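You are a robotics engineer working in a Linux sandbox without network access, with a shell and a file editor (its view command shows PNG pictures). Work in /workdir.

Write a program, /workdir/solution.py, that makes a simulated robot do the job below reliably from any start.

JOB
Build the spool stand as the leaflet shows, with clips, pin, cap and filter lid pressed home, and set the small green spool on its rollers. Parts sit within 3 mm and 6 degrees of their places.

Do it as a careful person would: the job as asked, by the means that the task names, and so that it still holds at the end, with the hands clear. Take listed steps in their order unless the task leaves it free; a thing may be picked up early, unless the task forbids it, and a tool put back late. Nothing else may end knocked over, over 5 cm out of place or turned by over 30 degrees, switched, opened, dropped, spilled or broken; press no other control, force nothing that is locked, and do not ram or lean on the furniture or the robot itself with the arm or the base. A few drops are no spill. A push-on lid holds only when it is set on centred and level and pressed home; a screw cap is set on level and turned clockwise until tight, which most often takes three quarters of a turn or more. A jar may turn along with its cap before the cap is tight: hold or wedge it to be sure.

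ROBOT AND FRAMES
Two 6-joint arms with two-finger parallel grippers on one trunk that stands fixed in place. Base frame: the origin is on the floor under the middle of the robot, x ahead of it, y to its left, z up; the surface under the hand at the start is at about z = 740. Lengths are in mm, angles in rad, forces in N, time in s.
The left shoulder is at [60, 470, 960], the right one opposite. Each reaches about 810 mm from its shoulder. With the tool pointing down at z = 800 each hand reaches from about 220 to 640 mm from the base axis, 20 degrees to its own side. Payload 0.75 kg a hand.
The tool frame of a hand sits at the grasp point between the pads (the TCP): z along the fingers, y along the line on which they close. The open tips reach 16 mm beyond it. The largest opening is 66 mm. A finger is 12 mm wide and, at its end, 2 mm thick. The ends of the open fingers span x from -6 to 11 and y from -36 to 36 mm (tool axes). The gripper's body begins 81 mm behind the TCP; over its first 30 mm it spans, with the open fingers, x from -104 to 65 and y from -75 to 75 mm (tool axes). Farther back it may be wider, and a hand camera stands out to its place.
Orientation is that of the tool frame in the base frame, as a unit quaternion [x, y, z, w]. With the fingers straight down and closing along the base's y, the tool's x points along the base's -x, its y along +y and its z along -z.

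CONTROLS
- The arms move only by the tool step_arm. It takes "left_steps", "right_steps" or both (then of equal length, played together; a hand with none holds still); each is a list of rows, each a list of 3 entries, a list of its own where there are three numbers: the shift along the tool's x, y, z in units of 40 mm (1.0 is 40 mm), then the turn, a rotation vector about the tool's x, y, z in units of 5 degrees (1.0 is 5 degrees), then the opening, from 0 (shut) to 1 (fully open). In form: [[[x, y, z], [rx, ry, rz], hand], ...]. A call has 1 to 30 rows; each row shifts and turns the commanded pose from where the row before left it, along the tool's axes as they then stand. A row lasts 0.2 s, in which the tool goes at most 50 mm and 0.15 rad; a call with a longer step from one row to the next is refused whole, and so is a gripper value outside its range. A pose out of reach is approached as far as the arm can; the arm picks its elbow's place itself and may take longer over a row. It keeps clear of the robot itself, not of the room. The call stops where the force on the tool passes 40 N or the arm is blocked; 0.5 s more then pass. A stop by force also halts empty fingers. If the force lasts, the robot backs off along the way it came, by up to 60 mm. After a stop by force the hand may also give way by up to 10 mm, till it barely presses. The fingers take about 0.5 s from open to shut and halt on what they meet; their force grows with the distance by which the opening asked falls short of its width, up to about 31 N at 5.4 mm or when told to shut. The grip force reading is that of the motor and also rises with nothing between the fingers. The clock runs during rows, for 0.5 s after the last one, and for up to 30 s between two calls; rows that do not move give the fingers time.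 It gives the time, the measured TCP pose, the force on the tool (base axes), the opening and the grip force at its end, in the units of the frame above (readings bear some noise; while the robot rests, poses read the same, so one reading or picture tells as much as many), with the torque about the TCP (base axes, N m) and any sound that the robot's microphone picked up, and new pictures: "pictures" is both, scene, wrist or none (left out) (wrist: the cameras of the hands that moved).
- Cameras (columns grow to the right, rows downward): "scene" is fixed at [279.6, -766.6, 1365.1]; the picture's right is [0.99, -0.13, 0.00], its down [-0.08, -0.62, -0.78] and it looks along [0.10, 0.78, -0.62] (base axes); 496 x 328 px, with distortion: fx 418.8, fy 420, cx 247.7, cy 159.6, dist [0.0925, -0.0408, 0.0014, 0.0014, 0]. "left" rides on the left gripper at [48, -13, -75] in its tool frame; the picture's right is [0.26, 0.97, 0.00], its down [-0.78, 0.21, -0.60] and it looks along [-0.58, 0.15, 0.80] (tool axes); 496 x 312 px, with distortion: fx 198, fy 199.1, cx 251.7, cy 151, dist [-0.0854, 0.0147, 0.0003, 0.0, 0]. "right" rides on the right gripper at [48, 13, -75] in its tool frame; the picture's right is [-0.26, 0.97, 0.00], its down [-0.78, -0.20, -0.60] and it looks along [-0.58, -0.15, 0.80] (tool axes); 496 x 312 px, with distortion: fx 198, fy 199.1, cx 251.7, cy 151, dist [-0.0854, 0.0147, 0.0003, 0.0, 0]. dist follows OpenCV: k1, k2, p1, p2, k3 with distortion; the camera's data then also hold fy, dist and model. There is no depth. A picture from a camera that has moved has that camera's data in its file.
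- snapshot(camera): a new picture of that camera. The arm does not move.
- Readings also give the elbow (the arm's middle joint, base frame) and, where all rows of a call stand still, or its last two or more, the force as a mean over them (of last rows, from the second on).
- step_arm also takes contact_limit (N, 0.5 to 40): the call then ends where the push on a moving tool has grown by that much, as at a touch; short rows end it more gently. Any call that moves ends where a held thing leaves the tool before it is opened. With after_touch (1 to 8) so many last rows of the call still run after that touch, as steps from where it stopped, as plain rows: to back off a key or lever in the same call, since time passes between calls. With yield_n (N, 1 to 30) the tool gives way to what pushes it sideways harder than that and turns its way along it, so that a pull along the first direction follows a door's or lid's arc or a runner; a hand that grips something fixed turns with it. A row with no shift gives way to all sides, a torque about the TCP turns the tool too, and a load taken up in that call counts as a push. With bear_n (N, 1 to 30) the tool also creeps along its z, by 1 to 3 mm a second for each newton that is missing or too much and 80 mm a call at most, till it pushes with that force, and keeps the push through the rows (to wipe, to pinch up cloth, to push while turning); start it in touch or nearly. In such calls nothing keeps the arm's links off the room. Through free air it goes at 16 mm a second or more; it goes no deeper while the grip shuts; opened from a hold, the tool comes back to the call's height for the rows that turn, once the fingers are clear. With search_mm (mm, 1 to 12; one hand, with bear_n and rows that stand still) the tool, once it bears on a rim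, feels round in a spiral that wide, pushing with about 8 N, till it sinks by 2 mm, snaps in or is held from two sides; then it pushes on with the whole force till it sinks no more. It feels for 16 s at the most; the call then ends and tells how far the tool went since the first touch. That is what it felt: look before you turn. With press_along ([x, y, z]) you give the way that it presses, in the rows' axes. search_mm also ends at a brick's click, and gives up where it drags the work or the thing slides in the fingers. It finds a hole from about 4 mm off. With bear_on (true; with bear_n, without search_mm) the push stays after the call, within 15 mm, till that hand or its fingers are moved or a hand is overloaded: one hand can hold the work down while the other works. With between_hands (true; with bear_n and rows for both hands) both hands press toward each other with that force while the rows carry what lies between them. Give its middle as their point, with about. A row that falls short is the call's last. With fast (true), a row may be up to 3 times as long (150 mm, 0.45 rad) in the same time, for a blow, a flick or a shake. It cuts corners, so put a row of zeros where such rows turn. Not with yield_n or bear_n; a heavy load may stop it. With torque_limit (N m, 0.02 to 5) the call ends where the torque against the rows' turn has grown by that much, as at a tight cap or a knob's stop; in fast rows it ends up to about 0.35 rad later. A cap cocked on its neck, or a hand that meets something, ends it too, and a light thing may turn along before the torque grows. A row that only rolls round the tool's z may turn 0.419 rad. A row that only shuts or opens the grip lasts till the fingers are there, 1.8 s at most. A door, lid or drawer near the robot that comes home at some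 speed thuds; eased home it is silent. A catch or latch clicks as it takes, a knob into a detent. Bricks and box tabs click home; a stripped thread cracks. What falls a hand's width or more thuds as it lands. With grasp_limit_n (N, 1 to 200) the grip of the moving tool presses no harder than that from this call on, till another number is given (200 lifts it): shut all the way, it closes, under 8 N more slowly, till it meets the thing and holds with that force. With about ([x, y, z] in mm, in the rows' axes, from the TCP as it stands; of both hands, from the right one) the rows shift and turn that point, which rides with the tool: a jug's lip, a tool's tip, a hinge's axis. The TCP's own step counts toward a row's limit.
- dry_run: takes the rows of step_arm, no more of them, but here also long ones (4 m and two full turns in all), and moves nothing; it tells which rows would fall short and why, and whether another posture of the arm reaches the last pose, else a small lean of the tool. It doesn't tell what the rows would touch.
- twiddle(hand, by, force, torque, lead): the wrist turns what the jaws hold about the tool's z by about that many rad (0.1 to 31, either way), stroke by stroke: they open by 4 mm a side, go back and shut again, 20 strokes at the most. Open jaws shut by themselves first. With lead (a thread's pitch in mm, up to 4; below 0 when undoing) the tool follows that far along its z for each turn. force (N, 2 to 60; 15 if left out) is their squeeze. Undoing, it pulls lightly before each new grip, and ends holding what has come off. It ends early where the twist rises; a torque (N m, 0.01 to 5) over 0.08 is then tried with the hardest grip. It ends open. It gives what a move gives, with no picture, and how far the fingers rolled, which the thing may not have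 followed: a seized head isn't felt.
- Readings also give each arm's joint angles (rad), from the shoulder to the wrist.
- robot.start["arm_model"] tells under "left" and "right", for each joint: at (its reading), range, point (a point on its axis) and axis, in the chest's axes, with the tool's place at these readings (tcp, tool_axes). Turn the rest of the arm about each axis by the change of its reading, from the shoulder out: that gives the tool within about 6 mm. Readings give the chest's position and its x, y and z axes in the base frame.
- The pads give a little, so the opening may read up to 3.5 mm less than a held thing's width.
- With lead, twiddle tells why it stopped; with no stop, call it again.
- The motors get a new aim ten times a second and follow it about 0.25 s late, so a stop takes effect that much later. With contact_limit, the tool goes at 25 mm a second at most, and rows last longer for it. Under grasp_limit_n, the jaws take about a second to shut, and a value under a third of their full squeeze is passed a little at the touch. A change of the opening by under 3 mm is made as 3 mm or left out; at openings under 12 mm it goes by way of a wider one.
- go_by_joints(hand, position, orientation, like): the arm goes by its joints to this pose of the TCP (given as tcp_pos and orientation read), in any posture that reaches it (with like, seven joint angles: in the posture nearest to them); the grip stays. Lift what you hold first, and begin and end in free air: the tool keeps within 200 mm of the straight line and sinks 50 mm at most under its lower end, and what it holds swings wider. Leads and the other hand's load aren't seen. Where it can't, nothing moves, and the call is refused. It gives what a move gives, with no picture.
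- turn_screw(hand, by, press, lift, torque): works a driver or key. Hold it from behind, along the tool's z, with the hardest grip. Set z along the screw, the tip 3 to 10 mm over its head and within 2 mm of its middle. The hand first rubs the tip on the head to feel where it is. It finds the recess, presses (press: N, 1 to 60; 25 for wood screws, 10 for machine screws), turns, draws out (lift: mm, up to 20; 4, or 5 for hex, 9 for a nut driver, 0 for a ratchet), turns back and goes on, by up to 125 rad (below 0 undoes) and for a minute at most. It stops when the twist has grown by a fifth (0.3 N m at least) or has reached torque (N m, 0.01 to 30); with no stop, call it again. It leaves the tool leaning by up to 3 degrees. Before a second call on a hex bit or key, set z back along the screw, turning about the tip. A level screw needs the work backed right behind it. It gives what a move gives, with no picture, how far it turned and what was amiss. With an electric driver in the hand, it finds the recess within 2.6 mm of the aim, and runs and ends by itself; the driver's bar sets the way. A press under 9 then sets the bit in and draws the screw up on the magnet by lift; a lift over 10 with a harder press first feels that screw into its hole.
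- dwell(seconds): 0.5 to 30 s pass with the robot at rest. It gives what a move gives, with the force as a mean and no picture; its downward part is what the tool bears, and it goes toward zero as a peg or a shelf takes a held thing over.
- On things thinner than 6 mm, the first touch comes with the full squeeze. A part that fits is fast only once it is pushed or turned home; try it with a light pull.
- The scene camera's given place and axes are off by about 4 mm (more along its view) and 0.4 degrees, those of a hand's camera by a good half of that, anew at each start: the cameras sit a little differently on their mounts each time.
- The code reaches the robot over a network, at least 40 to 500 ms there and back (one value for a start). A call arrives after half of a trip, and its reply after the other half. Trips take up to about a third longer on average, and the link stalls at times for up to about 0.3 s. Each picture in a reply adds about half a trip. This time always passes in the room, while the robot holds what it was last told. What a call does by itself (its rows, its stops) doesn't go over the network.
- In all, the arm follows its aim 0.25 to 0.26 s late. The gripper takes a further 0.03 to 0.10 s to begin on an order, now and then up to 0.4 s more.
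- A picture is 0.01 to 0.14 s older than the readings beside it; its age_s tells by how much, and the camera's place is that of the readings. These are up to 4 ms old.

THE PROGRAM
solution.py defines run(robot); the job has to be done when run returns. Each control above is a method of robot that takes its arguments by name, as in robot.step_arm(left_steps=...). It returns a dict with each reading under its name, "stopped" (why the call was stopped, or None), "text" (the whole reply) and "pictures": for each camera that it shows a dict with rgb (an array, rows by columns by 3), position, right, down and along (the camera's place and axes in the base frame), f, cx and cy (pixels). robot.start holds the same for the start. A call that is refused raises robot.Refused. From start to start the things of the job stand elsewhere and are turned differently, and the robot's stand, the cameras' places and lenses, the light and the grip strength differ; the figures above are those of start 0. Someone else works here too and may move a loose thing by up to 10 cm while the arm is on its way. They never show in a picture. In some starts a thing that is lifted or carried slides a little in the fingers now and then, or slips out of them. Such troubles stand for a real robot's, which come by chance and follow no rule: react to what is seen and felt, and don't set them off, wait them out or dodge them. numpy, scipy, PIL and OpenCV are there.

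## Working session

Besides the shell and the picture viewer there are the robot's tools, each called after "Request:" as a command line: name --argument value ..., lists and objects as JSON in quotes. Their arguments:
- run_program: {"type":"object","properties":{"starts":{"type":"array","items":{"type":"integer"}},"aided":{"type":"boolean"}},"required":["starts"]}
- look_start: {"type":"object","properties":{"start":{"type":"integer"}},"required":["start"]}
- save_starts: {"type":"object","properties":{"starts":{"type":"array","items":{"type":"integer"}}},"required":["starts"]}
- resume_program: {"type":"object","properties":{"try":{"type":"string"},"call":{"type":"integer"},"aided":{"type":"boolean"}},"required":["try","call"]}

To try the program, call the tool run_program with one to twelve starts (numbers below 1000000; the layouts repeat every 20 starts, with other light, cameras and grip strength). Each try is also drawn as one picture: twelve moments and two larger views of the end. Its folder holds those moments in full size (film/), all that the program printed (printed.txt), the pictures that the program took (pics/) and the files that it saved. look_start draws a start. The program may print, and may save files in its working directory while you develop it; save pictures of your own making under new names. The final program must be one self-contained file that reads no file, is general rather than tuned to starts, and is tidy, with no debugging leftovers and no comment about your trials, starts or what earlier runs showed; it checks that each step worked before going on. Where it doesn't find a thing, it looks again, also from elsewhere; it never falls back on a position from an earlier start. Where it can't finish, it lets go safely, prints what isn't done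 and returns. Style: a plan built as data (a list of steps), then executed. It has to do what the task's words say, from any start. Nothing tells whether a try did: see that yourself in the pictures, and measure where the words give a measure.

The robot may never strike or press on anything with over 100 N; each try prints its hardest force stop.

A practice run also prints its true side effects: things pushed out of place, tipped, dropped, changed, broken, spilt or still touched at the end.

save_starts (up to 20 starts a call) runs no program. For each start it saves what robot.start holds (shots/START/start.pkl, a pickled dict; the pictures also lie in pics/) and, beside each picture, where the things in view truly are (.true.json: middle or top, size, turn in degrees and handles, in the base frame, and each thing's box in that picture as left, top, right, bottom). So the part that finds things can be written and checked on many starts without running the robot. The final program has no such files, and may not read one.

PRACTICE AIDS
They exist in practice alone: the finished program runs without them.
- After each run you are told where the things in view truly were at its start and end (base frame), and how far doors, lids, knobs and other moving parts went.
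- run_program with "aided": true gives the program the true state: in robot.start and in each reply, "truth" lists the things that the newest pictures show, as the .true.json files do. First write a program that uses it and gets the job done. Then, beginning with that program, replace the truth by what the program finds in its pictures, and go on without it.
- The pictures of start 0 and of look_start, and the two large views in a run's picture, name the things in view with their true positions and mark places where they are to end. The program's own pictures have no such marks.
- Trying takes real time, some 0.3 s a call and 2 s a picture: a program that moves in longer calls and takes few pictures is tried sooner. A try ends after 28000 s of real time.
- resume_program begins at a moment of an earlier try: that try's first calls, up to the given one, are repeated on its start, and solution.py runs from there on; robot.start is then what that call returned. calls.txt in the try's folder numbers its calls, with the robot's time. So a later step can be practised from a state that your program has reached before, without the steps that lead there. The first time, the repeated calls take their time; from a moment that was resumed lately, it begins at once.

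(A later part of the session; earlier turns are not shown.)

Request:
run_program --starts '[580,581,582,583,584,585,586,587,588,589,590,591]'

```text
start 580: the program ran to its end; ended at 1502 s after 701 calls; force stops 0; side effects: none; picture: runs/075_start580/film.png
truly, at the start (base frame, mm): spool stand base middle [432.0, 56.0, 750.0], turned 91.0 degrees; side cheek middle [369.0, 394.0, 770.0], turned -84.0 degrees; spool roller middle [399.0, 308.0, 758.0], turned -84.0 degrees; side cheek middle [429.0, 400.0, 770.0], turned -84.0 degrees; spool roller middle [405.0, 253.0, 758.0], turned -84.0 degrees; filter pot middle [434.0, -185.0, 761.0], turned -75.0 degrees; filter wad middle [452.0, -253.0, 759.0], turned -75.0 degrees; guide pulley middle [524.0, -234.0, 751.0], turned -75.0 degrees; small green spool middle [519.0, 357.0, 814.0], turned -84.0 degrees; axle clip middle [360.0, -199.0, 756.0], turned -75.0 degrees; axle clip middle [374.0, -252.0, 756.0], turned -75.0 degrees; axle clip middle [388.0, -305.0, 756.0], turned -75.0 degrees; axle clip middle [402.0, -358.0, 756.0], turned -75.0 degrees; filter lid middle [471.0, -325.0, 752.0], turned -75.0 degrees; pulley pin middle [507.0, -166.0, 764.0], turned -75.0 degrees; pin cap middle [543.0, -306.0, 751.0], turned -75.0 degrees
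truly, at the end (base frame, mm): spool stand base middle [408.0, -25.0, 750.0], turned -26.0 degrees; side cheek middle [332.0, -74.0, 754.0], turned -32.0 degrees; spool roller middle [334.0, 11.0, 777.0], turned -22.0 degrees; side cheek middle [380.0, 27.0, 772.0], turned 154.0 degrees; spool roller middle [402.0, -23.0, 777.0], turned 157.0 degrees; filter pot middle [434.0, -185.0, 761.0], turned -77.0 degrees; filter wad middle [449.0, -253.0, 759.0], turned -77.0 degrees; guide pulley middle [522.0, -235.0, 751.0], turned -77.0 degrees; small green spool middle [519.0, 357.0, 814.0], turned -84.0 degrees; axle clip middle [389.0, 185.0, 747.0], turned -115.0 degrees; axle clip middle [376.0, -74.0, 765.0], turned 147.0 degrees; axle clip middle [384.0, -304.0, 756.0], turned -70.0 degrees; axle clip middle [415.0, 11.0, 799.0], turned -26.0 degrees; filter lid middle [466.0, -325.0, 752.0], turned -77.0 degrees; pin cap middle [539.0, -308.0, 751.0], turned -77.0 degrees; spool stand parts tray middle [460.0, 349.0, 746.0], turned -84.0 degrees
clip over an axle, attempt 1: the part does not go home
clip over an axle, attempt 2: the part does not go home
clip over an axle, attempt 3: the part does not go home
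clip over an axle, attempt 4: the part does not go home
clip over an axle, attempt 5: the part does not go home
clip over an axle, attempt 6: the part does not go home
clip over an axle, attempt 7: the part does not go home
clip over an axle, attempt 8: the part does not go home
Giving up: the part does not go home. Not done: clip over an axle, filter pot in its hole, wad in the pot, lid on the pot, pin in its hole, pulley on the pin, cap on the pin, spool on the rollers.

start 581: the program ran to its end; ended at 760 s after 398 calls; force stops 0; side effects: none; picture: runs/075_start581/film.png
truly, at the start (base frame, mm): spool stand base middle [476.0, 100.0, 750.0], turned -74.0 degrees; side cheek middle [331.0, 474.0, 770.0], turned -85.0 degrees; spool roller middle [359.0, 387.0, 758.0], turned -85.0 degrees; side cheek middle [391.0, 479.0, 770.0], turned -85.0 degrees; spool roller middle [364.0, 333.0, 758.0], turned -85.0 degrees; filter pot middle [389.0, -148.0, 761.0], turned -75.0 degrees; filter wad middle [407.0, -215.0, 759.0], turned -75.0 degrees; guide pulley middle [480.0, -195.0, 751.0], turned -75.0 degrees; small green spool middle [480.0, 434.0, 814.0], turned -85.0 degrees; axle clip middle [315.0, -163.0, 756.0], turned -75.0 degrees; axle clip middle [330.0, -216.0, 756.0], turned -75.0 degrees; axle clip middle [344.0, -269.0, 756.0], turned -75.0 degrees; axle clip middle [359.0, -322.0, 756.0], turned -75.0 degrees; filter lid middle [427.0, -287.0, 752.0], turned -75.0 degrees; pulley pin middle [461.0, -128.0, 764.0], turned -75.0 degrees; pin cap middle [500.0, -267.0, 751.0], turned -75.0 degrees
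truly, at the end (base frame, mm): spool stand base middle [375.0, -11.0, 750.0], turned -4.0 degrees; side cheek middle [325.0, -41.0, 772.0], turned 175.0 degrees; spool roller middle [289.0, -5.0, 780.0], turned -5.0 degrees; side cheek middle [330.0, 27.0, 772.0], turned 176.0 degrees; spool roller middle [366.0, -12.0, 780.0], turned 175.0 degrees; filter pot middle [426.0, -15.0, 763.0], turned -51.0 degrees; guide pulley middle [475.0, -19.0, 767.0], turned 77.0 degrees; small green spool middle [327.0, -9.0, 851.0], turned -5.0 degrees; axle clip middle [368.0, 24.0, 798.0], turned -5.0 degrees; axle clip middle [292.0, 30.0, 798.0], turned 176.0 degrees; axle clip middle [363.0, -44.0, 798.0], turned 175.0 degrees; axle clip middle [287.0, -38.0, 798.0], turned 175.0 degrees; filter lid middle [426.0, -15.0, 782.0], turned -47.0 degrees; pin cap middle [475.0, -19.0, 783.0], turned -41.0 degrees; spool stand parts tray middle [421.0, 427.0, 746.0], turned -85.0 degrees; spool stand fittings tray middle [414.0, -224.0, 748.0], turned -75.0 degrees
spool on the rollers, attempt 1: the part sits off its middle
spool on the rollers, attempt 2: the part stands proud of its place
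spool on the rollers, attempt 3: the part sits off its middle
spool on the rollers, attempt 4: the part is not as it was
The spool stand is built and the spool is on its rollers.

start 582: the program ran to its end; ended at 687 s after 305 calls; force stops 0; side effects: none; picture: runs/075_start582/film.png
truly, at the start (base frame, mm): spool stand base middle [427.0, 53.0, 750.0], turned 108.0 degrees; side cheek middle [290.0, 416.0, 770.0], turned -85.0 degrees; spool roller middle [317.0, 329.0, 758.0], turned -85.0 degrees; side cheek middle [350.0, 421.0, 770.0], turned -85.0 degrees; spool roller middle [322.0, 274.0, 758.0], turned -85.0 degrees; filter pot middle [350.0, -186.0, 761.0], turned -94.0 degrees; filter wad middle [345.0, -256.0, 759.0], turned -94.0 degrees; guide pulley middle [420.0, -261.0, 751.0], turned -94.0 degrees; small green spool middle [439.0, 375.0, 814.0], turned -85.0 degrees; axle clip middle [272.0, -231.0, 756.0], turned -94.0 degrees; axle clip middle [268.0, -286.0, 756.0], turned -94.0 degrees; axle clip middle [265.0, -341.0, 756.0], turned -94.0 degrees; filter lid middle [341.0, -331.0, 752.0], turned -94.0 degrees; pulley pin middle [425.0, -191.0, 764.0], turned -94.0 degrees; pin cap middle [415.0, -336.0, 751.0], turned -94.0 degrees; spool stand fittings tray middle [350.0, -267.0, 748.0], turned -94.0 degrees
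truly, at the end (base frame, mm): spool stand base middle [331.0, -3.0, 750.0], turned -13.0 degrees; side cheek middle [277.0, -25.0, 772.0], turned -13.0 degrees; filter pot middle [381.0, -15.0, 763.0], turned -89.0 degrees; guide pulley middle [429.0, -26.0, 767.0], turned -87.0 degrees; small green spool middle [285.0, 10.0, 851.0], turned -13.0 degrees; axle clip middle [314.0, -34.0, 798.0], turned 167.0 degrees; axle clip middle [240.0, -16.0, 798.0], turned 167.0 degrees; filter lid middle [381.0, -15.0, 782.0], turned -80.0 degrees; pin cap middle [429.0, -26.0, 783.0], turned -68.0 degrees; spool stand parts tray middle [379.0, 369.0, 746.0], turned -85.0 degrees; spool stand fittings tray middle [347.0, -268.0, 748.0], turned -94.0 degrees
The spool stand is built and the spool is on its rollers.

start 583: the program ran to its end; ended at 1199 s after 554 calls; force stops 0; side effects: none; picture: runs/075_start583/film.png
truly, at the start (base frame, mm): spool stand base middle [486.0, 37.0, 750.0], turned 67.0 degrees; side cheek middle [345.0, 430.0, 770.0], turned -87.0 degrees; spool roller middle [369.0, 342.0, 758.0], turned -87.0 degrees; side cheek middle [405.0, 433.0, 770.0], turned -87.0 degrees; spool roller middle [372.0, 287.0, 758.0], turned -87.0 degrees; filter pot middle [432.0, -186.0, 761.0], turned -80.0 degrees; filter wad middle [443.0, -255.0, 759.0], turned -80.0 degrees; guide pulley middle [517.0, -242.0, 751.0], turned -80.0 degrees; small green spool middle [493.0, 383.0, 814.0], turned -87.0 degrees; axle clip middle [357.0, -193.0, 756.0], turned -80.0 degrees; axle clip middle [366.0, -247.0, 756.0], turned -80.0 degrees; axle clip middle [375.0, -302.0, 756.0], turned -80.0 degrees; axle clip middle [384.0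, -356.0, 756.0], turned -80.0 degrees; filter lid middle [456.0, -329.0, 752.0], turned -80.0 degrees; pulley pin middle [506.0, -173.0, 764.0], turned -80.0 degrees; pin cap middle [530.0, -316.0, 751.0], turned -80.0 degrees
truly, at the end (base frame, mm): spool stand base middle [420.0, -29.0, 750.0], turned -25.0 degrees; side cheek middle [362.0, -40.0, 772.0], turned -25.0 degrees; spool roller middle [411.0, -26.0, 780.0], turned 155.0 degrees; filter pot middle [467.0, -50.0, 763.0], turned -81.0 degrees; guide pulley middle [511.0, -71.0, 767.0], turned -80.0 degrees; small green spool middle [377.0, -8.0, 851.0], turned -25.0 degrees; axle clip middle [397.0, -56.0, 798.0], turned 155.0 degrees; axle clip middle [328.0, -24.0, 798.0], turned 155.0 degrees; filter lid middle [467.0, -50.0, 782.0], turned -61.0 degrees; pin cap middle [511.0, -71.0, 783.0], turned -64.0 degrees; spool stand parts tray middle [432.0, 379.0, 746.0], turned -87.0 degrees; spool stand fittings tray middle [448.0, -268.0, 748.0], turned -80.0 degrees
pin in its hole, attempt 1: the part does not go home
pin in its hole, attempt 2: the part does not stand upright in its seat
The spool stand is built and the spool is on its rollers.

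start 584: the program ran to its end; ended at 764 s after 383 calls; force stops 0; side effects: none; picture: runs/075_start584/film.png
truly, at the start (base frame, mm): spool stand base middle [482.0, -9.0, 750.0], turned 106.0 degrees; side cheek middle [381.0, 361.0, 770.0], turned -93.0 degrees; spool roller middle [396.0, 271.0, 758.0], turned -93.0 degrees; side cheek middle [441.0, 358.0, 770.0], turned -93.0 degrees; spool roller middle [393.0, 216.0, 758.0], turned -93.0 degrees; filter pot middle [456.0, -255.0, 761.0], turned -98.0 degrees; filter wad middle [446.0, -325.0, 759.0], turned -98.0 degrees; guide pulley middle [520.0, -335.0, 751.0], turned -98.0 degrees; small green spool middle [523.0, 299.0, 814.0], turned -93.0 degrees; axle clip middle [383.0, -239.0, 756.0], turned -98.0 degrees; axle clip middle [375.0, -294.0, 756.0], turned -98.0 degrees; axle clip middle [367.0, -348.0, 756.0], turned -98.0 degrees; axle clip middle [359.0, -403.0, 756.0], turned -98.0 degrees; filter lid middle [435.0, -399.0, 752.0], turned -98.0 degrees; pulley pin middle [530.0, -266.0, 764.0], turned -98.0 degrees; pin cap middle [509.0, -410.0, 751.0], turned -98.0 degrees
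truly, at the end (base frame, mm): spool stand base middle [355.0, -50.0, 750.0], turned -99.0 degrees; side cheek middle [396.0, -9.0, 772.0], turned -99.0 degrees; spool roller middle [370.0, 34.0, 780.0], turned 81.0 degrees; side cheek middle [329.0, 2.0, 772.0], turned 81.0 degrees; spool roller middle [357.0, -41.0, 780.0], turned -99.0 degrees; filter pot middle [347.0, -101.0, 763.0], turned -72.0 degrees; guide pulley middle [339.0, -150.0, 767.0], turned -84.0 degrees; small green spool middle [366.0, -4.0, 851.0], turned -99.0 degrees; axle clip middle [335.0, 40.0, 798.0], turned -100.0 degrees; axle clip middle [390.0, -46.0, 798.0], turned -100.0 degrees; axle clip middle [323.0, -36.0, 798.0], turned -100.0 degrees; filter lid middle [347.0, -101.0, 782.0], turned -46.0 degrees; pin cap middle [340.0, -150.0, 783.0], turned -57.0 degrees; spool stand fittings tray middle [444.0, -337.0, 748.0], turned -97.0 degrees; spool stand parts tray middle [463.0, 302.0, 746.0], turned -94.0 degrees
cheek in its slot, attempt 1: the part stands proud of its place
clip over an axle, attempt 1: the part is not as it was
wad in the pot, attempt 1: the part is no longer there
The spool stand is built and the spool is on its rollers.

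start 585: the program ran to its end; ended at 776 s after 349 calls; force stops 0; side effects: none; picture: runs/075_start585/film.png
truly, at the start (base frame, mm): spool stand base middle [409.0, 137.0, 750.0], turned -95.0 degrees; side cheek middle [311.0, 520.0, 770.0], turned -86.0 degrees; spool roller middle [337.0, 433.0, 758.0], turned -86.0 degrees; side cheek middle [371.0, 524.0, 770.0], turned -86.0 degrees; spool roller middle [341.0, 378.0, 758.0], turned -86.0 degrees; filter pot middle [420.0, -88.0, 761.0], turned -87.0 degrees; filter wad middle [424.0, -158.0, 759.0], turned -87.0 degrees; guide pulley middle [499.0, -154.0, 751.0], turned -87.0 degrees; small green spool middle [459.0, 476.0, 814.0], turned -86.0 degrees; axle clip middle [345.0, -87.0, 756.0], turned -87.0 degrees; axle clip middle [348.0, -142.0, 756.0], turned -87.0 degrees; axle clip middle [351.0, -197.0, 756.0], turned -87.0 degrees; axle clip middle [353.0, -252.0, 756.0], turned -87.0 degrees; filter lid middle [428.0, -233.0, 752.0], turned -87.0 degrees; pin cap middle [502.0, -229.0, 751.0], turned -87.0 degrees; spool stand fittings tray middle [429.0, -168.0, 748.0], turned -87.0 degrees
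truly, at the end (base frame, mm): spool stand base middle [370.0, 27.0, 750.0], turned -9.0 degrees; side cheek middle [318.0, 1.0, 772.0], turned 171.0 degrees; spool roller middle [285.0, 41.0, 780.0], turned -9.0 degrees; filter pot middle [420.0, 18.0, 763.0], turned -70.0 degrees; guide pulley middle [470.0, 11.0, 767.0], turned -95.0 degrees; small green spool middle [324.0, 36.0, 851.0], turned -9.0 degrees; axle clip middle [355.0, -5.0, 798.0], turned 170.0 degrees; axle clip middle [280.0, 7.0, 798.0], turned 171.0 degrees; filter lid middle [420.0, 18.0, 782.0], turned -73.0 degrees; pin cap middle [469.0, 11.0, 783.0], turned -63.0 degrees; spool stand parts tray middle [400.0, 472.0, 746.0], turned -86.0 degrees; spool stand fittings tray middle [428.0, -171.0, 748.0], turned -88.0 degrees
spool on the rollers, attempt 1: the part sits off its middle
The spool stand is built and the spool is on its rollers.

start 586: the program ran to its end; ended at 548 s after 300 calls; force stops 0; side effects: none; picture: runs/075_start586/film.png
truly, at the start (base frame, mm): spool stand base middle [450.0, 57.0, 750.0], turned 21.0 degrees; side cheek middle [402.0, 399.0, 770.0], turned -88.0 degrees; spool roller middle [425.0, 311.0, 758.0], turned -88.0 degrees; side cheek middle [461.0, 401.0, 770.0], turned -88.0 degrees; spool roller middle [427.0, 256.0, 758.0], turned -88.0 degrees; filter pot middle [485.0, -136.0, 761.0], turned -96.0 degrees; filter wad middle [478.0, -206.0, 759.0], turned -96.0 degrees; guide pulley middle [553.0, -214.0, 751.0], turned -96.0 degrees; small green spool middle [548.0, 351.0, 814.0], turned -88.0 degrees; axle clip middle [411.0, -123.0, 756.0], turned -96.0 degrees; axle clip middle [406.0, -178.0, 756.0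], turned -96.0 degrees; axle clip middle [400.0, -233.0, 756.0], turned -96.0 degrees; axle clip middle [394.0, -288.0, 756.0], turned -96.0 degrees; filter lid middle [470.0, -280.0, 752.0], turned -96.0 degrees; pulley pin middle [560.0, -144.0, 764.0], turned -96.0 degrees; pin cap middle [545.0, -288.0, 751.0], turned -96.0 degrees
truly, at the end (base frame, mm): spool stand base middle [416.0, -4.0, 750.0], turned -20.0 degrees; side cheek middle [360.0, -20.0, 772.0], turned -20.0 degrees; side cheek middle [383.0, 44.0, 772.0], turned 160.0 degrees; spool roller middle [407.0, -1.0, 780.0], turned 160.0 degrees; filter pot middle [465.0, -21.0, 763.0], turned -92.0 degrees; guide pulley middle [511.0, -38.0, 767.0], turned -155.0 degrees; small green spool middle [371.0, 13.0, 851.0], turned -20.0 degrees; axle clip middle [395.0, -33.0, 798.0], turned 160.0 degrees; axle clip middle [324.0, -7.0, 798.0], turned 162.0 degrees; axle clip middle [347.0, 57.0, 798.0], turned -19.0 degrees; axle clip middle [418.0, 31.0, 798.0], turned -20.0 degrees; filter lid middle [465.0, -21.0, 782.0], turned -74.0 degrees; pin cap middle [511.0, -38.0, 783.0], turned -75.0 degrees; spool stand parts tray middle [488.0, 347.0, 746.0], turned -88.0 degrees; spool stand fittings tray middle [483.0, -217.0, 748.0], turned -96.0 degrees
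The spool stand is built and the spool is on its rollers.

start 587: the program ran to its end; ended at 793 s after 342 calls; force stops 0; side effects: none; picture: runs/075_start587/film.png
truly, at the start (base frame, mm): spool stand base middle [428.0, -7.0, 750.0], turned 112.0 degrees; side cheek middle [311.0, 330.0, 770.0], turned -78.0 degrees; spool roller middle [349.0, 247.0, 758.0], turned -78.0 degrees; side cheek middle [369.0, 342.0, 770.0], turned -78.0 degrees; spool roller middle [361.0, 193.0, 758.0], turned -78.0 degrees; filter pot middle [410.0, -217.0, 761.0], turned -83.0 degrees; filter wad middle [419.0, -287.0, 759.0], turned -83.0 degrees; guide pulley middle [494.0, -277.0, 751.0], turned -83.0 degrees; small green spool middle [464.0, 308.0, 814.0], turned -78.0 degrees; axle clip middle [335.0, -222.0, 756.0], turned -83.0 degrees; axle clip middle [342.0, -277.0, 756.0], turned -83.0 degrees; axle clip middle [350.0, -331.0, 756.0], turned -83.0 degrees; axle clip middle [357.0, -386.0, 756.0], turned -83.0 degrees; filter lid middle [429.0, -361.0, 752.0], turned -83.0 degrees; pulley pin middle [485.0, -208.0, 764.0], turned -83.0 degrees; pin cap middle [504.0, -351.0, 751.0], turned -83.0 degrees
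truly, at the end (base frame, mm): spool stand base middle [381.0, -30.0, 750.0], turned -12.0 degrees; side cheek middle [327.0, -53.0, 772.0], turned 168.0 degrees; spool roller middle [372.0, -28.0, 780.0], turned 168.0 degrees; filter pot middle [431.0, -40.0, 763.0], turned -80.0 degrees; guide pulley middle [479.0, -50.0, 767.0], turned 65.0 degrees; small green spool middle [334.0, -21.0, 851.0], turned -12.0 degrees; axle clip middle [364.0, -61.0, 798.0], turned 167.0 degrees; axle clip middle [290.0, -45.0, 798.0], turned 168.0 degrees; filter lid middle [431.0, -40.0, 782.0], turned -44.0 degrees; pin cap middle [480.0, -50.0, 783.0], turned -60.0 degrees; spool stand fittings tray middle [424.0, -297.0, 748.0], turned -82.0 degrees; spool stand parts tray middle [405.0, 295.0, 746.0], turned -78.0 degrees
The spool stand is built and the spool is on its rollers.

start 588: the program ran to its end; ended at 784 s after 370 calls; force stops 0; side effects: none; picture: runs/075_start588/film.png
truly, at the start (base frame, mm): spool stand base middle [447.0, 13.0, 750.0], turned 153.0 degrees; side cheek middle [361.0, 335.0, 770.0], turned -80.0 degrees; spool roller middle [396.0, 251.0, 758.0], turned -80.0 degrees; side cheek middle [420.0, 346.0, 770.0], turned -80.0 degrees; spool roller middle [406.0, 197.0, 758.0], turned -80.0 degrees; filter pot middle [433.0, -193.0, 761.0], turned -82.0 degrees; filter wad middle [442.0, -263.0, 759.0], turned -82.0 degrees; guide pulley middle [517.0, -253.0, 751.0], turned -82.0 degrees; small green spool middle [513.0, 309.0, 814.0], turned -80.0 degrees; axle clip middle [358.0, -198.0, 756.0], turned -82.0 degrees; axle clip middle [365.0, -253.0, 756.0], turned -82.0 degrees; axle clip middle [373.0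, -307.0, 756.0], turned -82.0 degrees; axle clip middle [380.0, -362.0, 756.0], turned -82.0 degrees; filter lid middle [452.0, -337.0, 752.0], turned -82.0 degrees; pulley pin middle [507.0, -183.0, 764.0], turned -82.0 degrees; pin cap middle [527.0, -327.0, 751.0], turned -82.0 degrees
truly, at the end (base frame, mm): spool stand base middle [425.0, -19.0, 750.0], turned -44.0 degrees; side cheek middle [367.0, -11.0, 772.0], turned -44.0 degrees; spool roller middle [363.0, 40.0, 780.0], turned -44.0 degrees; side cheek middle [414.0, 38.0, 772.0], turned -44.0 degrees; spool roller middle [418.0, -14.0, 780.0], turned 136.0 degrees; filter pot middle [463.0, -55.0, 763.0], turned -93.0 degrees; guide pulley middle [497.0, -89.0, 767.0], turned 38.0 degrees; small green spool middle [391.0, 13.0, 851.0], turned -44.0 degrees; axle clip middle [340.0, 15.0, 798.0], turned -44.0 degrees; axle clip middle [395.0, -38.0, 798.0], turned -44.0 degrees; filter lid middle [463.0, -55.0, 782.0], turned -57.0 degrees; pin cap middle [497.0, -89.0, 783.0], turned -48.0 degrees; spool stand fittings tray middle [446.0, -273.0, 748.0], turned -82.0 degrees; spool stand parts tray middle [454.0, 297.0, 746.0], turned -80.0 degrees
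The spool stand is built and the spool is on its rollers.

start 589: the program ran to its end; ended at 665 s after 327 calls; force stops 0; side effects: none; picture: runs/075_start589/film.png
truly, at the start (base frame, mm): spool stand base middle [422.0, 25.0, 750.0], turned 23.0 degrees; side cheek middle [312.0, 371.0, 770.0], turned -88.0 degrees; spool roller middle [334.0, 282.0, 758.0], turned -88.0 degrees; side cheek middle [372.0, 372.0, 770.0], turned -88.0 degrees; spool roller middle [336.0, 227.0, 758.0], turned -88.0 degrees; filter pot middle [395.0, -167.0, 761.0], turned -92.0 degrees; filter wad middle [393.0, -237.0, 759.0], turned -92.0 degrees; guide pulley middle [468.0, -239.0, 751.0], turned -92.0 degrees; small green spool middle [458.0, 321.0, 814.0], turned -88.0 degrees; axle clip middle [320.0, -159.0, 756.0], turned -92.0 degrees; axle clip middle [318.0, -214.0, 756.0], turned -92.0 degrees; axle clip middle [317.0, -269.0, 756.0], turned -92.0 degrees; axle clip middle [315.0, -324.0, 756.0], turned -92.0 degrees; filter lid middle [390.0, -312.0, 752.0], turned -92.0 degrees; pulley pin middle [470.0, -169.0, 764.0], turned -92.0 degrees; pin cap middle [465.0, -314.0, 751.0], turned -92.0 degrees
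truly, at the end (base frame, mm): spool stand base middle [373.0, -27.0, 750.0], turned -22.0 degrees; side cheek middle [317.0, -41.0, 772.0], turned -22.0 degrees; spool roller middle [294.0, 5.0, 780.0], turned -22.0 degrees; side cheek middle [342.0, 22.0, 772.0], turned 158.0 degrees; spool roller middle [365.0, -25.0, 780.0], turned 158.0 degrees; filter pot middle [422.0, -46.0, 763.0], turned -79.0 degrees; guide pulley middle [466.0, -65.0, 767.0], turned -95.0 degrees; small green spool middle [329.0, -10.0, 851.0], turned -22.0 degrees; axle clip middle [377.0, 8.0, 798.0], turned 157.0 degrees; axle clip middle [307.0, 36.0, 798.0], turned 157.0 degrees; axle clip middle [352.0, -55.0, 798.0], turned 158.0 degrees; axle clip middle [281.0, -27.0, 798.0], turned 157.0 degrees; filter lid middle [422.0, -46.0, 782.0], turned -69.0 degrees; pin cap middle [466.0, -65.0, 783.0], turned -76.0 degrees; spool stand parts tray middle [398.0, 320.0, 746.0], turned -88.0 degrees; spool stand fittings tray middle [397.0, -247.0, 748.0], turned -92.0 degrees
clip over an axle, attempt 1: the part is not as it was
The spool stand is built and the spool is on its rollers.

start 590: the program ran to its end; ended at 672 s after 303 calls; force stops 0; side effects: none; picture: runs/075_start590/film.png
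truly, at the start (base frame, mm): spool stand base middle [416.0, 19.0, 750.0], turned 26.0 degrees; side cheek middle [348.0, 370.0, 770.0], turned -95.0 degrees; spool roller middle [359.0, 280.0, 758.0], turned -95.0 degrees; side cheek middle [407.0, 364.0, 770.0], turned -95.0 degrees; spool roller middle [354.0, 225.0, 758.0], turned -95.0 degrees; filter pot middle [394.0, -228.0, 761.0], turned -77.0 degrees; filter wad middle [410.0, -296.0, 759.0], turned -77.0 degrees; guide pulley middle [483.0, -279.0, 751.0], turned -77.0 degrees; small green spool middle [487.0, 303.0, 814.0], turned -95.0 degrees; axle clip middle [320.0, -240.0, 756.0], turned -77.0 degrees; axle clip middle [333.0, -294.0, 756.0], turned -77.0 degrees; axle clip middle [345.0, -347.0, 756.0], turned -77.0 degrees; axle clip middle [358.0, -401.0, 756.0], turned -77.0 degrees; filter lid middle [428.0, -369.0, 752.0], turned -77.0 degrees; pulley pin middle [467.0, -211.0, 764.0], turned -77.0 degrees; pin cap middle [501.0, -352.0, 751.0], turned -77.0 degrees
truly, at the end (base frame, mm): spool stand base middle [391.0, -18.0, 750.0], turned -23.0 degrees; side cheek middle [334.0, -30.0, 772.0], turned -23.0 degrees; spool roller middle [313.0, 16.0, 780.0], turned -24.0 degrees; side cheek middle [361.0, 32.0, 772.0], turned 157.0 degrees; spool roller middle [383.0, -15.0, 780.0], turned 157.0 degrees; filter pot middle [439.0, -38.0, 763.0], turned -55.0 degrees; guide pulley middle [481.0, -280.0, 751.0], turned -77.0 degrees; small green spool middle [487.0, 303.0, 814.0], turned -95.0 degrees; axle clip middle [396.0, 17.0, 798.0], turned -24.0 degrees; axle clip middle [327.0, 47.0, 798.0], turned -23.0 degrees; axle clip middle [369.0, -45.0, 798.0], turned 156.0 degrees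; axle clip middle [300.0, -15.0, 798.0], turned -24.0 degrees; filter lid middle [439.0, -38.0, 782.0], turned -37.0 degrees; pulley pin middle [489.0, -75.0, 764.0], turned -164.0 degrees; pin cap middle [498.0, -353.0, 751.0], turned -77.0 degrees; spool stand fittings tray middle [415.0, -306.0, 748.0], turned -77.0 degrees
pin in its hole, attempt 1: the part does not stand upright in its seat
pin in its hole, attempt 2: the part is no longer there
pin in its hole, attempt 3: the part is not as it was
pin in its hole, attempt 4: the part is not in the fingers
pin in its hole, attempt 5: the part is not in the fingers
pin in its hole, attempt 6: the part is not in the fingers
pin in its hole, attempt 7: the part is not in the fingers
pin in its hole, attempt 8: the part is not in the fingers
Giving up: the part is not in the fingers. Not done: pin in its hole, pulley on the pin, cap on the pin, spool on the rollers.

start 591: the program ran to its end; ended at 704 s after 324 calls; force stops 0; side effects: none; picture: runs/075_start591/film.png
truly, at the start (base frame, mm): spool stand base middle [473.0, 44.0, 750.0], turned -91.0 degrees; side cheek middle [366.0, 410.0, 770.0], turned -95.0 degrees; spool roller middle [378.0, 320.0, 758.0], turned -95.0 degrees; side cheek middle [425.0, 405.0, 770.0], turned -95.0 degrees; spool roller middle [374.0, 265.0, 758.0], turned -95.0 degrees; filter pot middle [446.0, -149.0, 761.0], turned -87.0 degrees; filter wad middle [450.0, -219.0, 759.0], turned -87.0 degrees; guide pulley middle [525.0, -215.0, 751.0], turned -87.0 degrees; small green spool middle [506.0, 345.0, 814.0], turned -95.0 degrees; axle clip middle [371.0, -148.0, 756.0], turned -87.0 degrees; axle clip middle [374.0, -203.0, 756.0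], turned -87.0 degrees; axle clip middle [377.0, -258.0, 756.0], turned -87.0 degrees; axle clip middle [380.0, -313.0, 756.0], turned -87.0 degrees; filter lid middle [454.0, -294.0, 752.0], turned -87.0 degrees; pulley pin middle [521.0, -145.0, 764.0], turned -87.0 degrees; pin cap middle [529.0, -290.0, 751.0], turned -87.0 degrees
truly, at the end (base frame, mm): spool stand base middle [425.0, -6.0, 750.0], turned -24.0 degrees; side cheek middle [368.0, -17.0, 772.0], turned -24.0 degrees; spool roller middle [417.0, -1.0, 780.0], turned 156.0 degrees; filter pot middle [472.0, -27.0, 763.0], turned -73.0 degrees; guide pulley middle [517.0, -47.0, 767.0], turned -94.0 degrees; small green spool middle [382.0, 14.0, 851.0], turned -24.0 degrees; axle clip middle [403.0, -33.0, 798.0], turned 155.0 degrees; axle clip middle [334.0, -1.0, 798.0], turned 155.0 degrees; filter lid middle [472.0, -27.0, 782.0], turned -62.0 degrees; pin cap middle [517.0, -48.0, 783.0], turned -77.0 degrees; spool stand parts tray middle [446.0, 349.0, 746.0], turned -95.0 degrees; spool stand fittings tray middle [452.0, -232.0, 748.0], turned -87.0 degrees
clip over an axle, attempt 1: the part is not as it was
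The spool stand is built and the spool is on its rollers.
```

View /workdir/runs/075_start580/film.png

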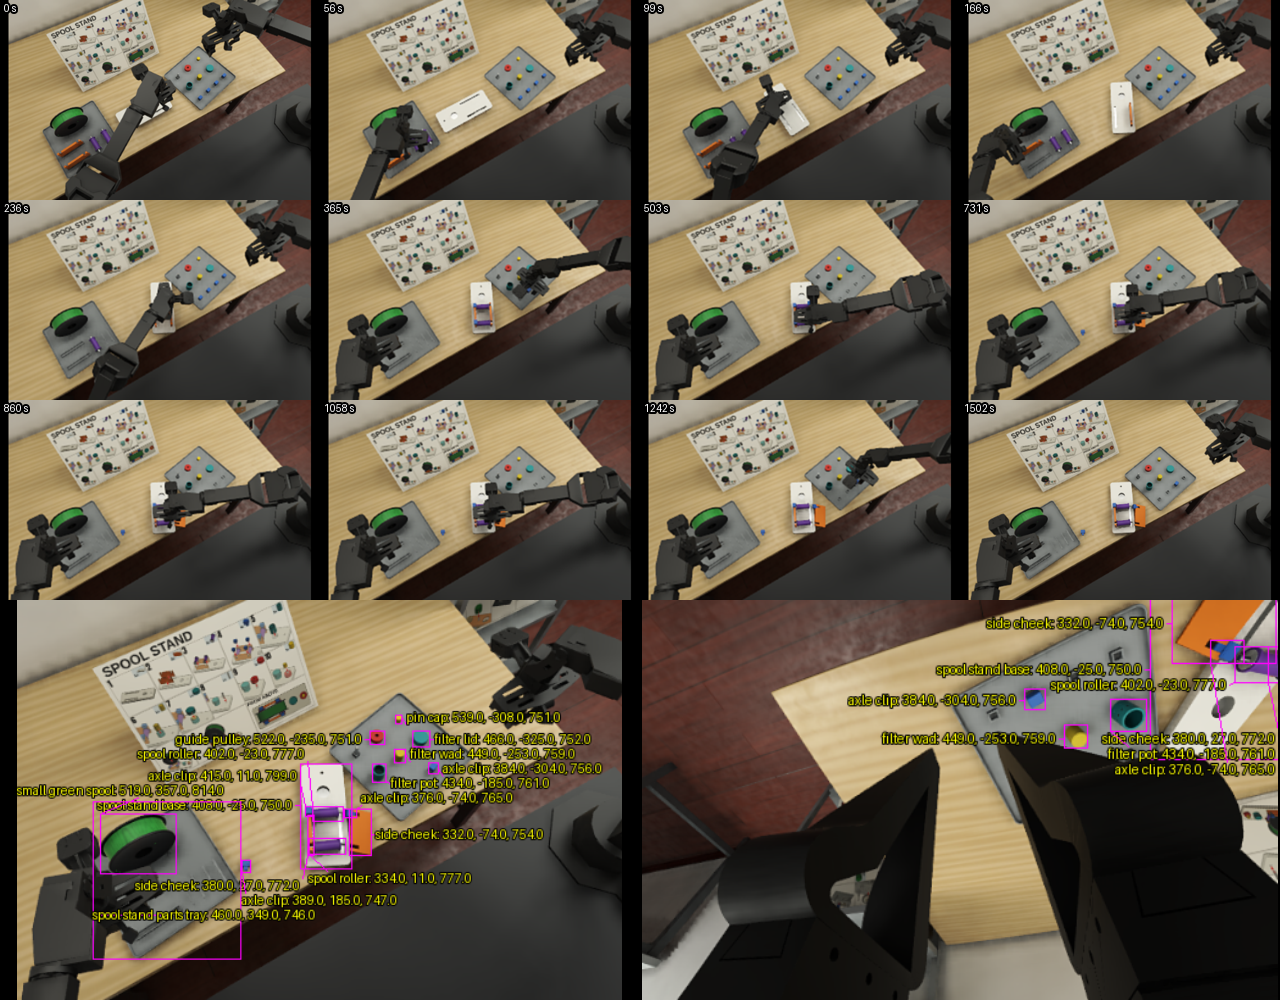

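```bash
cd /workdir && ls runs/075_start580 runs/075_start580/film; ls runs/075_start580/pics | wc -l; cat runs/075_start580/printed.txt; head -30 runs/075_start580/calls.txt; wc -l src/*.py dev/*
```

```text
runs/075_start580:
calls.txt
film
film.png
pics
printed.txt
solution.py

runs/075_start580/film:
00_0s.png
01_56s.png
02_99s.png
03_166s.png
04_236s.png
05_365s.png
06_503s.png
07_731s.png
08_860s.png
09_1058s.png
10_1242s.png
11_1502s.png
366
clip over an axle, attempt 1: the part does not go home
clip over an axle, attempt 2: the part does not go home
clip over an axle, attempt 3: the part does not go home
clip over an axle, attempt 4: the part does not go home
clip over an axle, attempt 5: the part does not go home
clip over an axle, attempt 6: the part does not go home
clip over an axle, attempt 7: the part does not go home
clip over an axle, attempt 8: the part does not go home
Giving up: the part does not go home. Not done: clip over an axle, filter pot in its hole, wad in the pot, lid on the pot, pin in its hole, pulley on the pin, cap on the pin, spool on the rollers.
1 1.5 s step_arm
2 2.6 s go_by_joints
3 5.7 s step_arm
4 7.1 s step_arm
5 8.2 s go_by_joints
6 10.9 s step_arm
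7 16.2 s step_arm
8 20.5 s step_arm
9 25.2 s step_arm
10 29.2 s step_arm
11 34.7 s step_arm
12 39.7 s step_arm
13 43.0 s step_arm
14 47.2 s step_arm
15 51.8 s step_arm
16 55.6 s step_arm
17 61.5 s step_arm
18 67.3 s step_arm
19 75.5 s step_arm
20 78.8 s step_arm
21 80.6 s step_arm
22 81.8 s step_arm
23 83.8 s step_arm
24 85.4 s step_arm
25 92.3 s step_arm
26 99.2 s step_arm
27 104.3 s step_arm
28 106.7 s step_arm
29 109.3 s step_arm
30 110.7 s step_arm
    86 src/a_head.py
    33 src/b_colour.py
   162 src/c_solid.py
    55 src/d_shapes.py
   224 src/e_view.py
    60 src/f_arm.py
   120 src/g_belief.py
   190 src/h_hand.py
   250 src/i_sight.py
    73 src/j_ground.py
   133 src/k_plan.py
   328 src/l_shop.py
   457 src/m_fit.py
    57 src/z_main.py
    18 dev/drop.py
    45 dev/e1.py
    36 dev/e10.py
    43 dev/e11.py
    48 dev/e12.py
    35 dev/e2.py
    36 dev/e20.py
    46 dev/e3.py
    24 dev/e4.py
    28 dev/e5.py
    24 dev/e6.py
    59 dev/e7.py
    61 dev/e8.py
    12 dev/e9.py
   155 dev/harness.py
  2898 total
```

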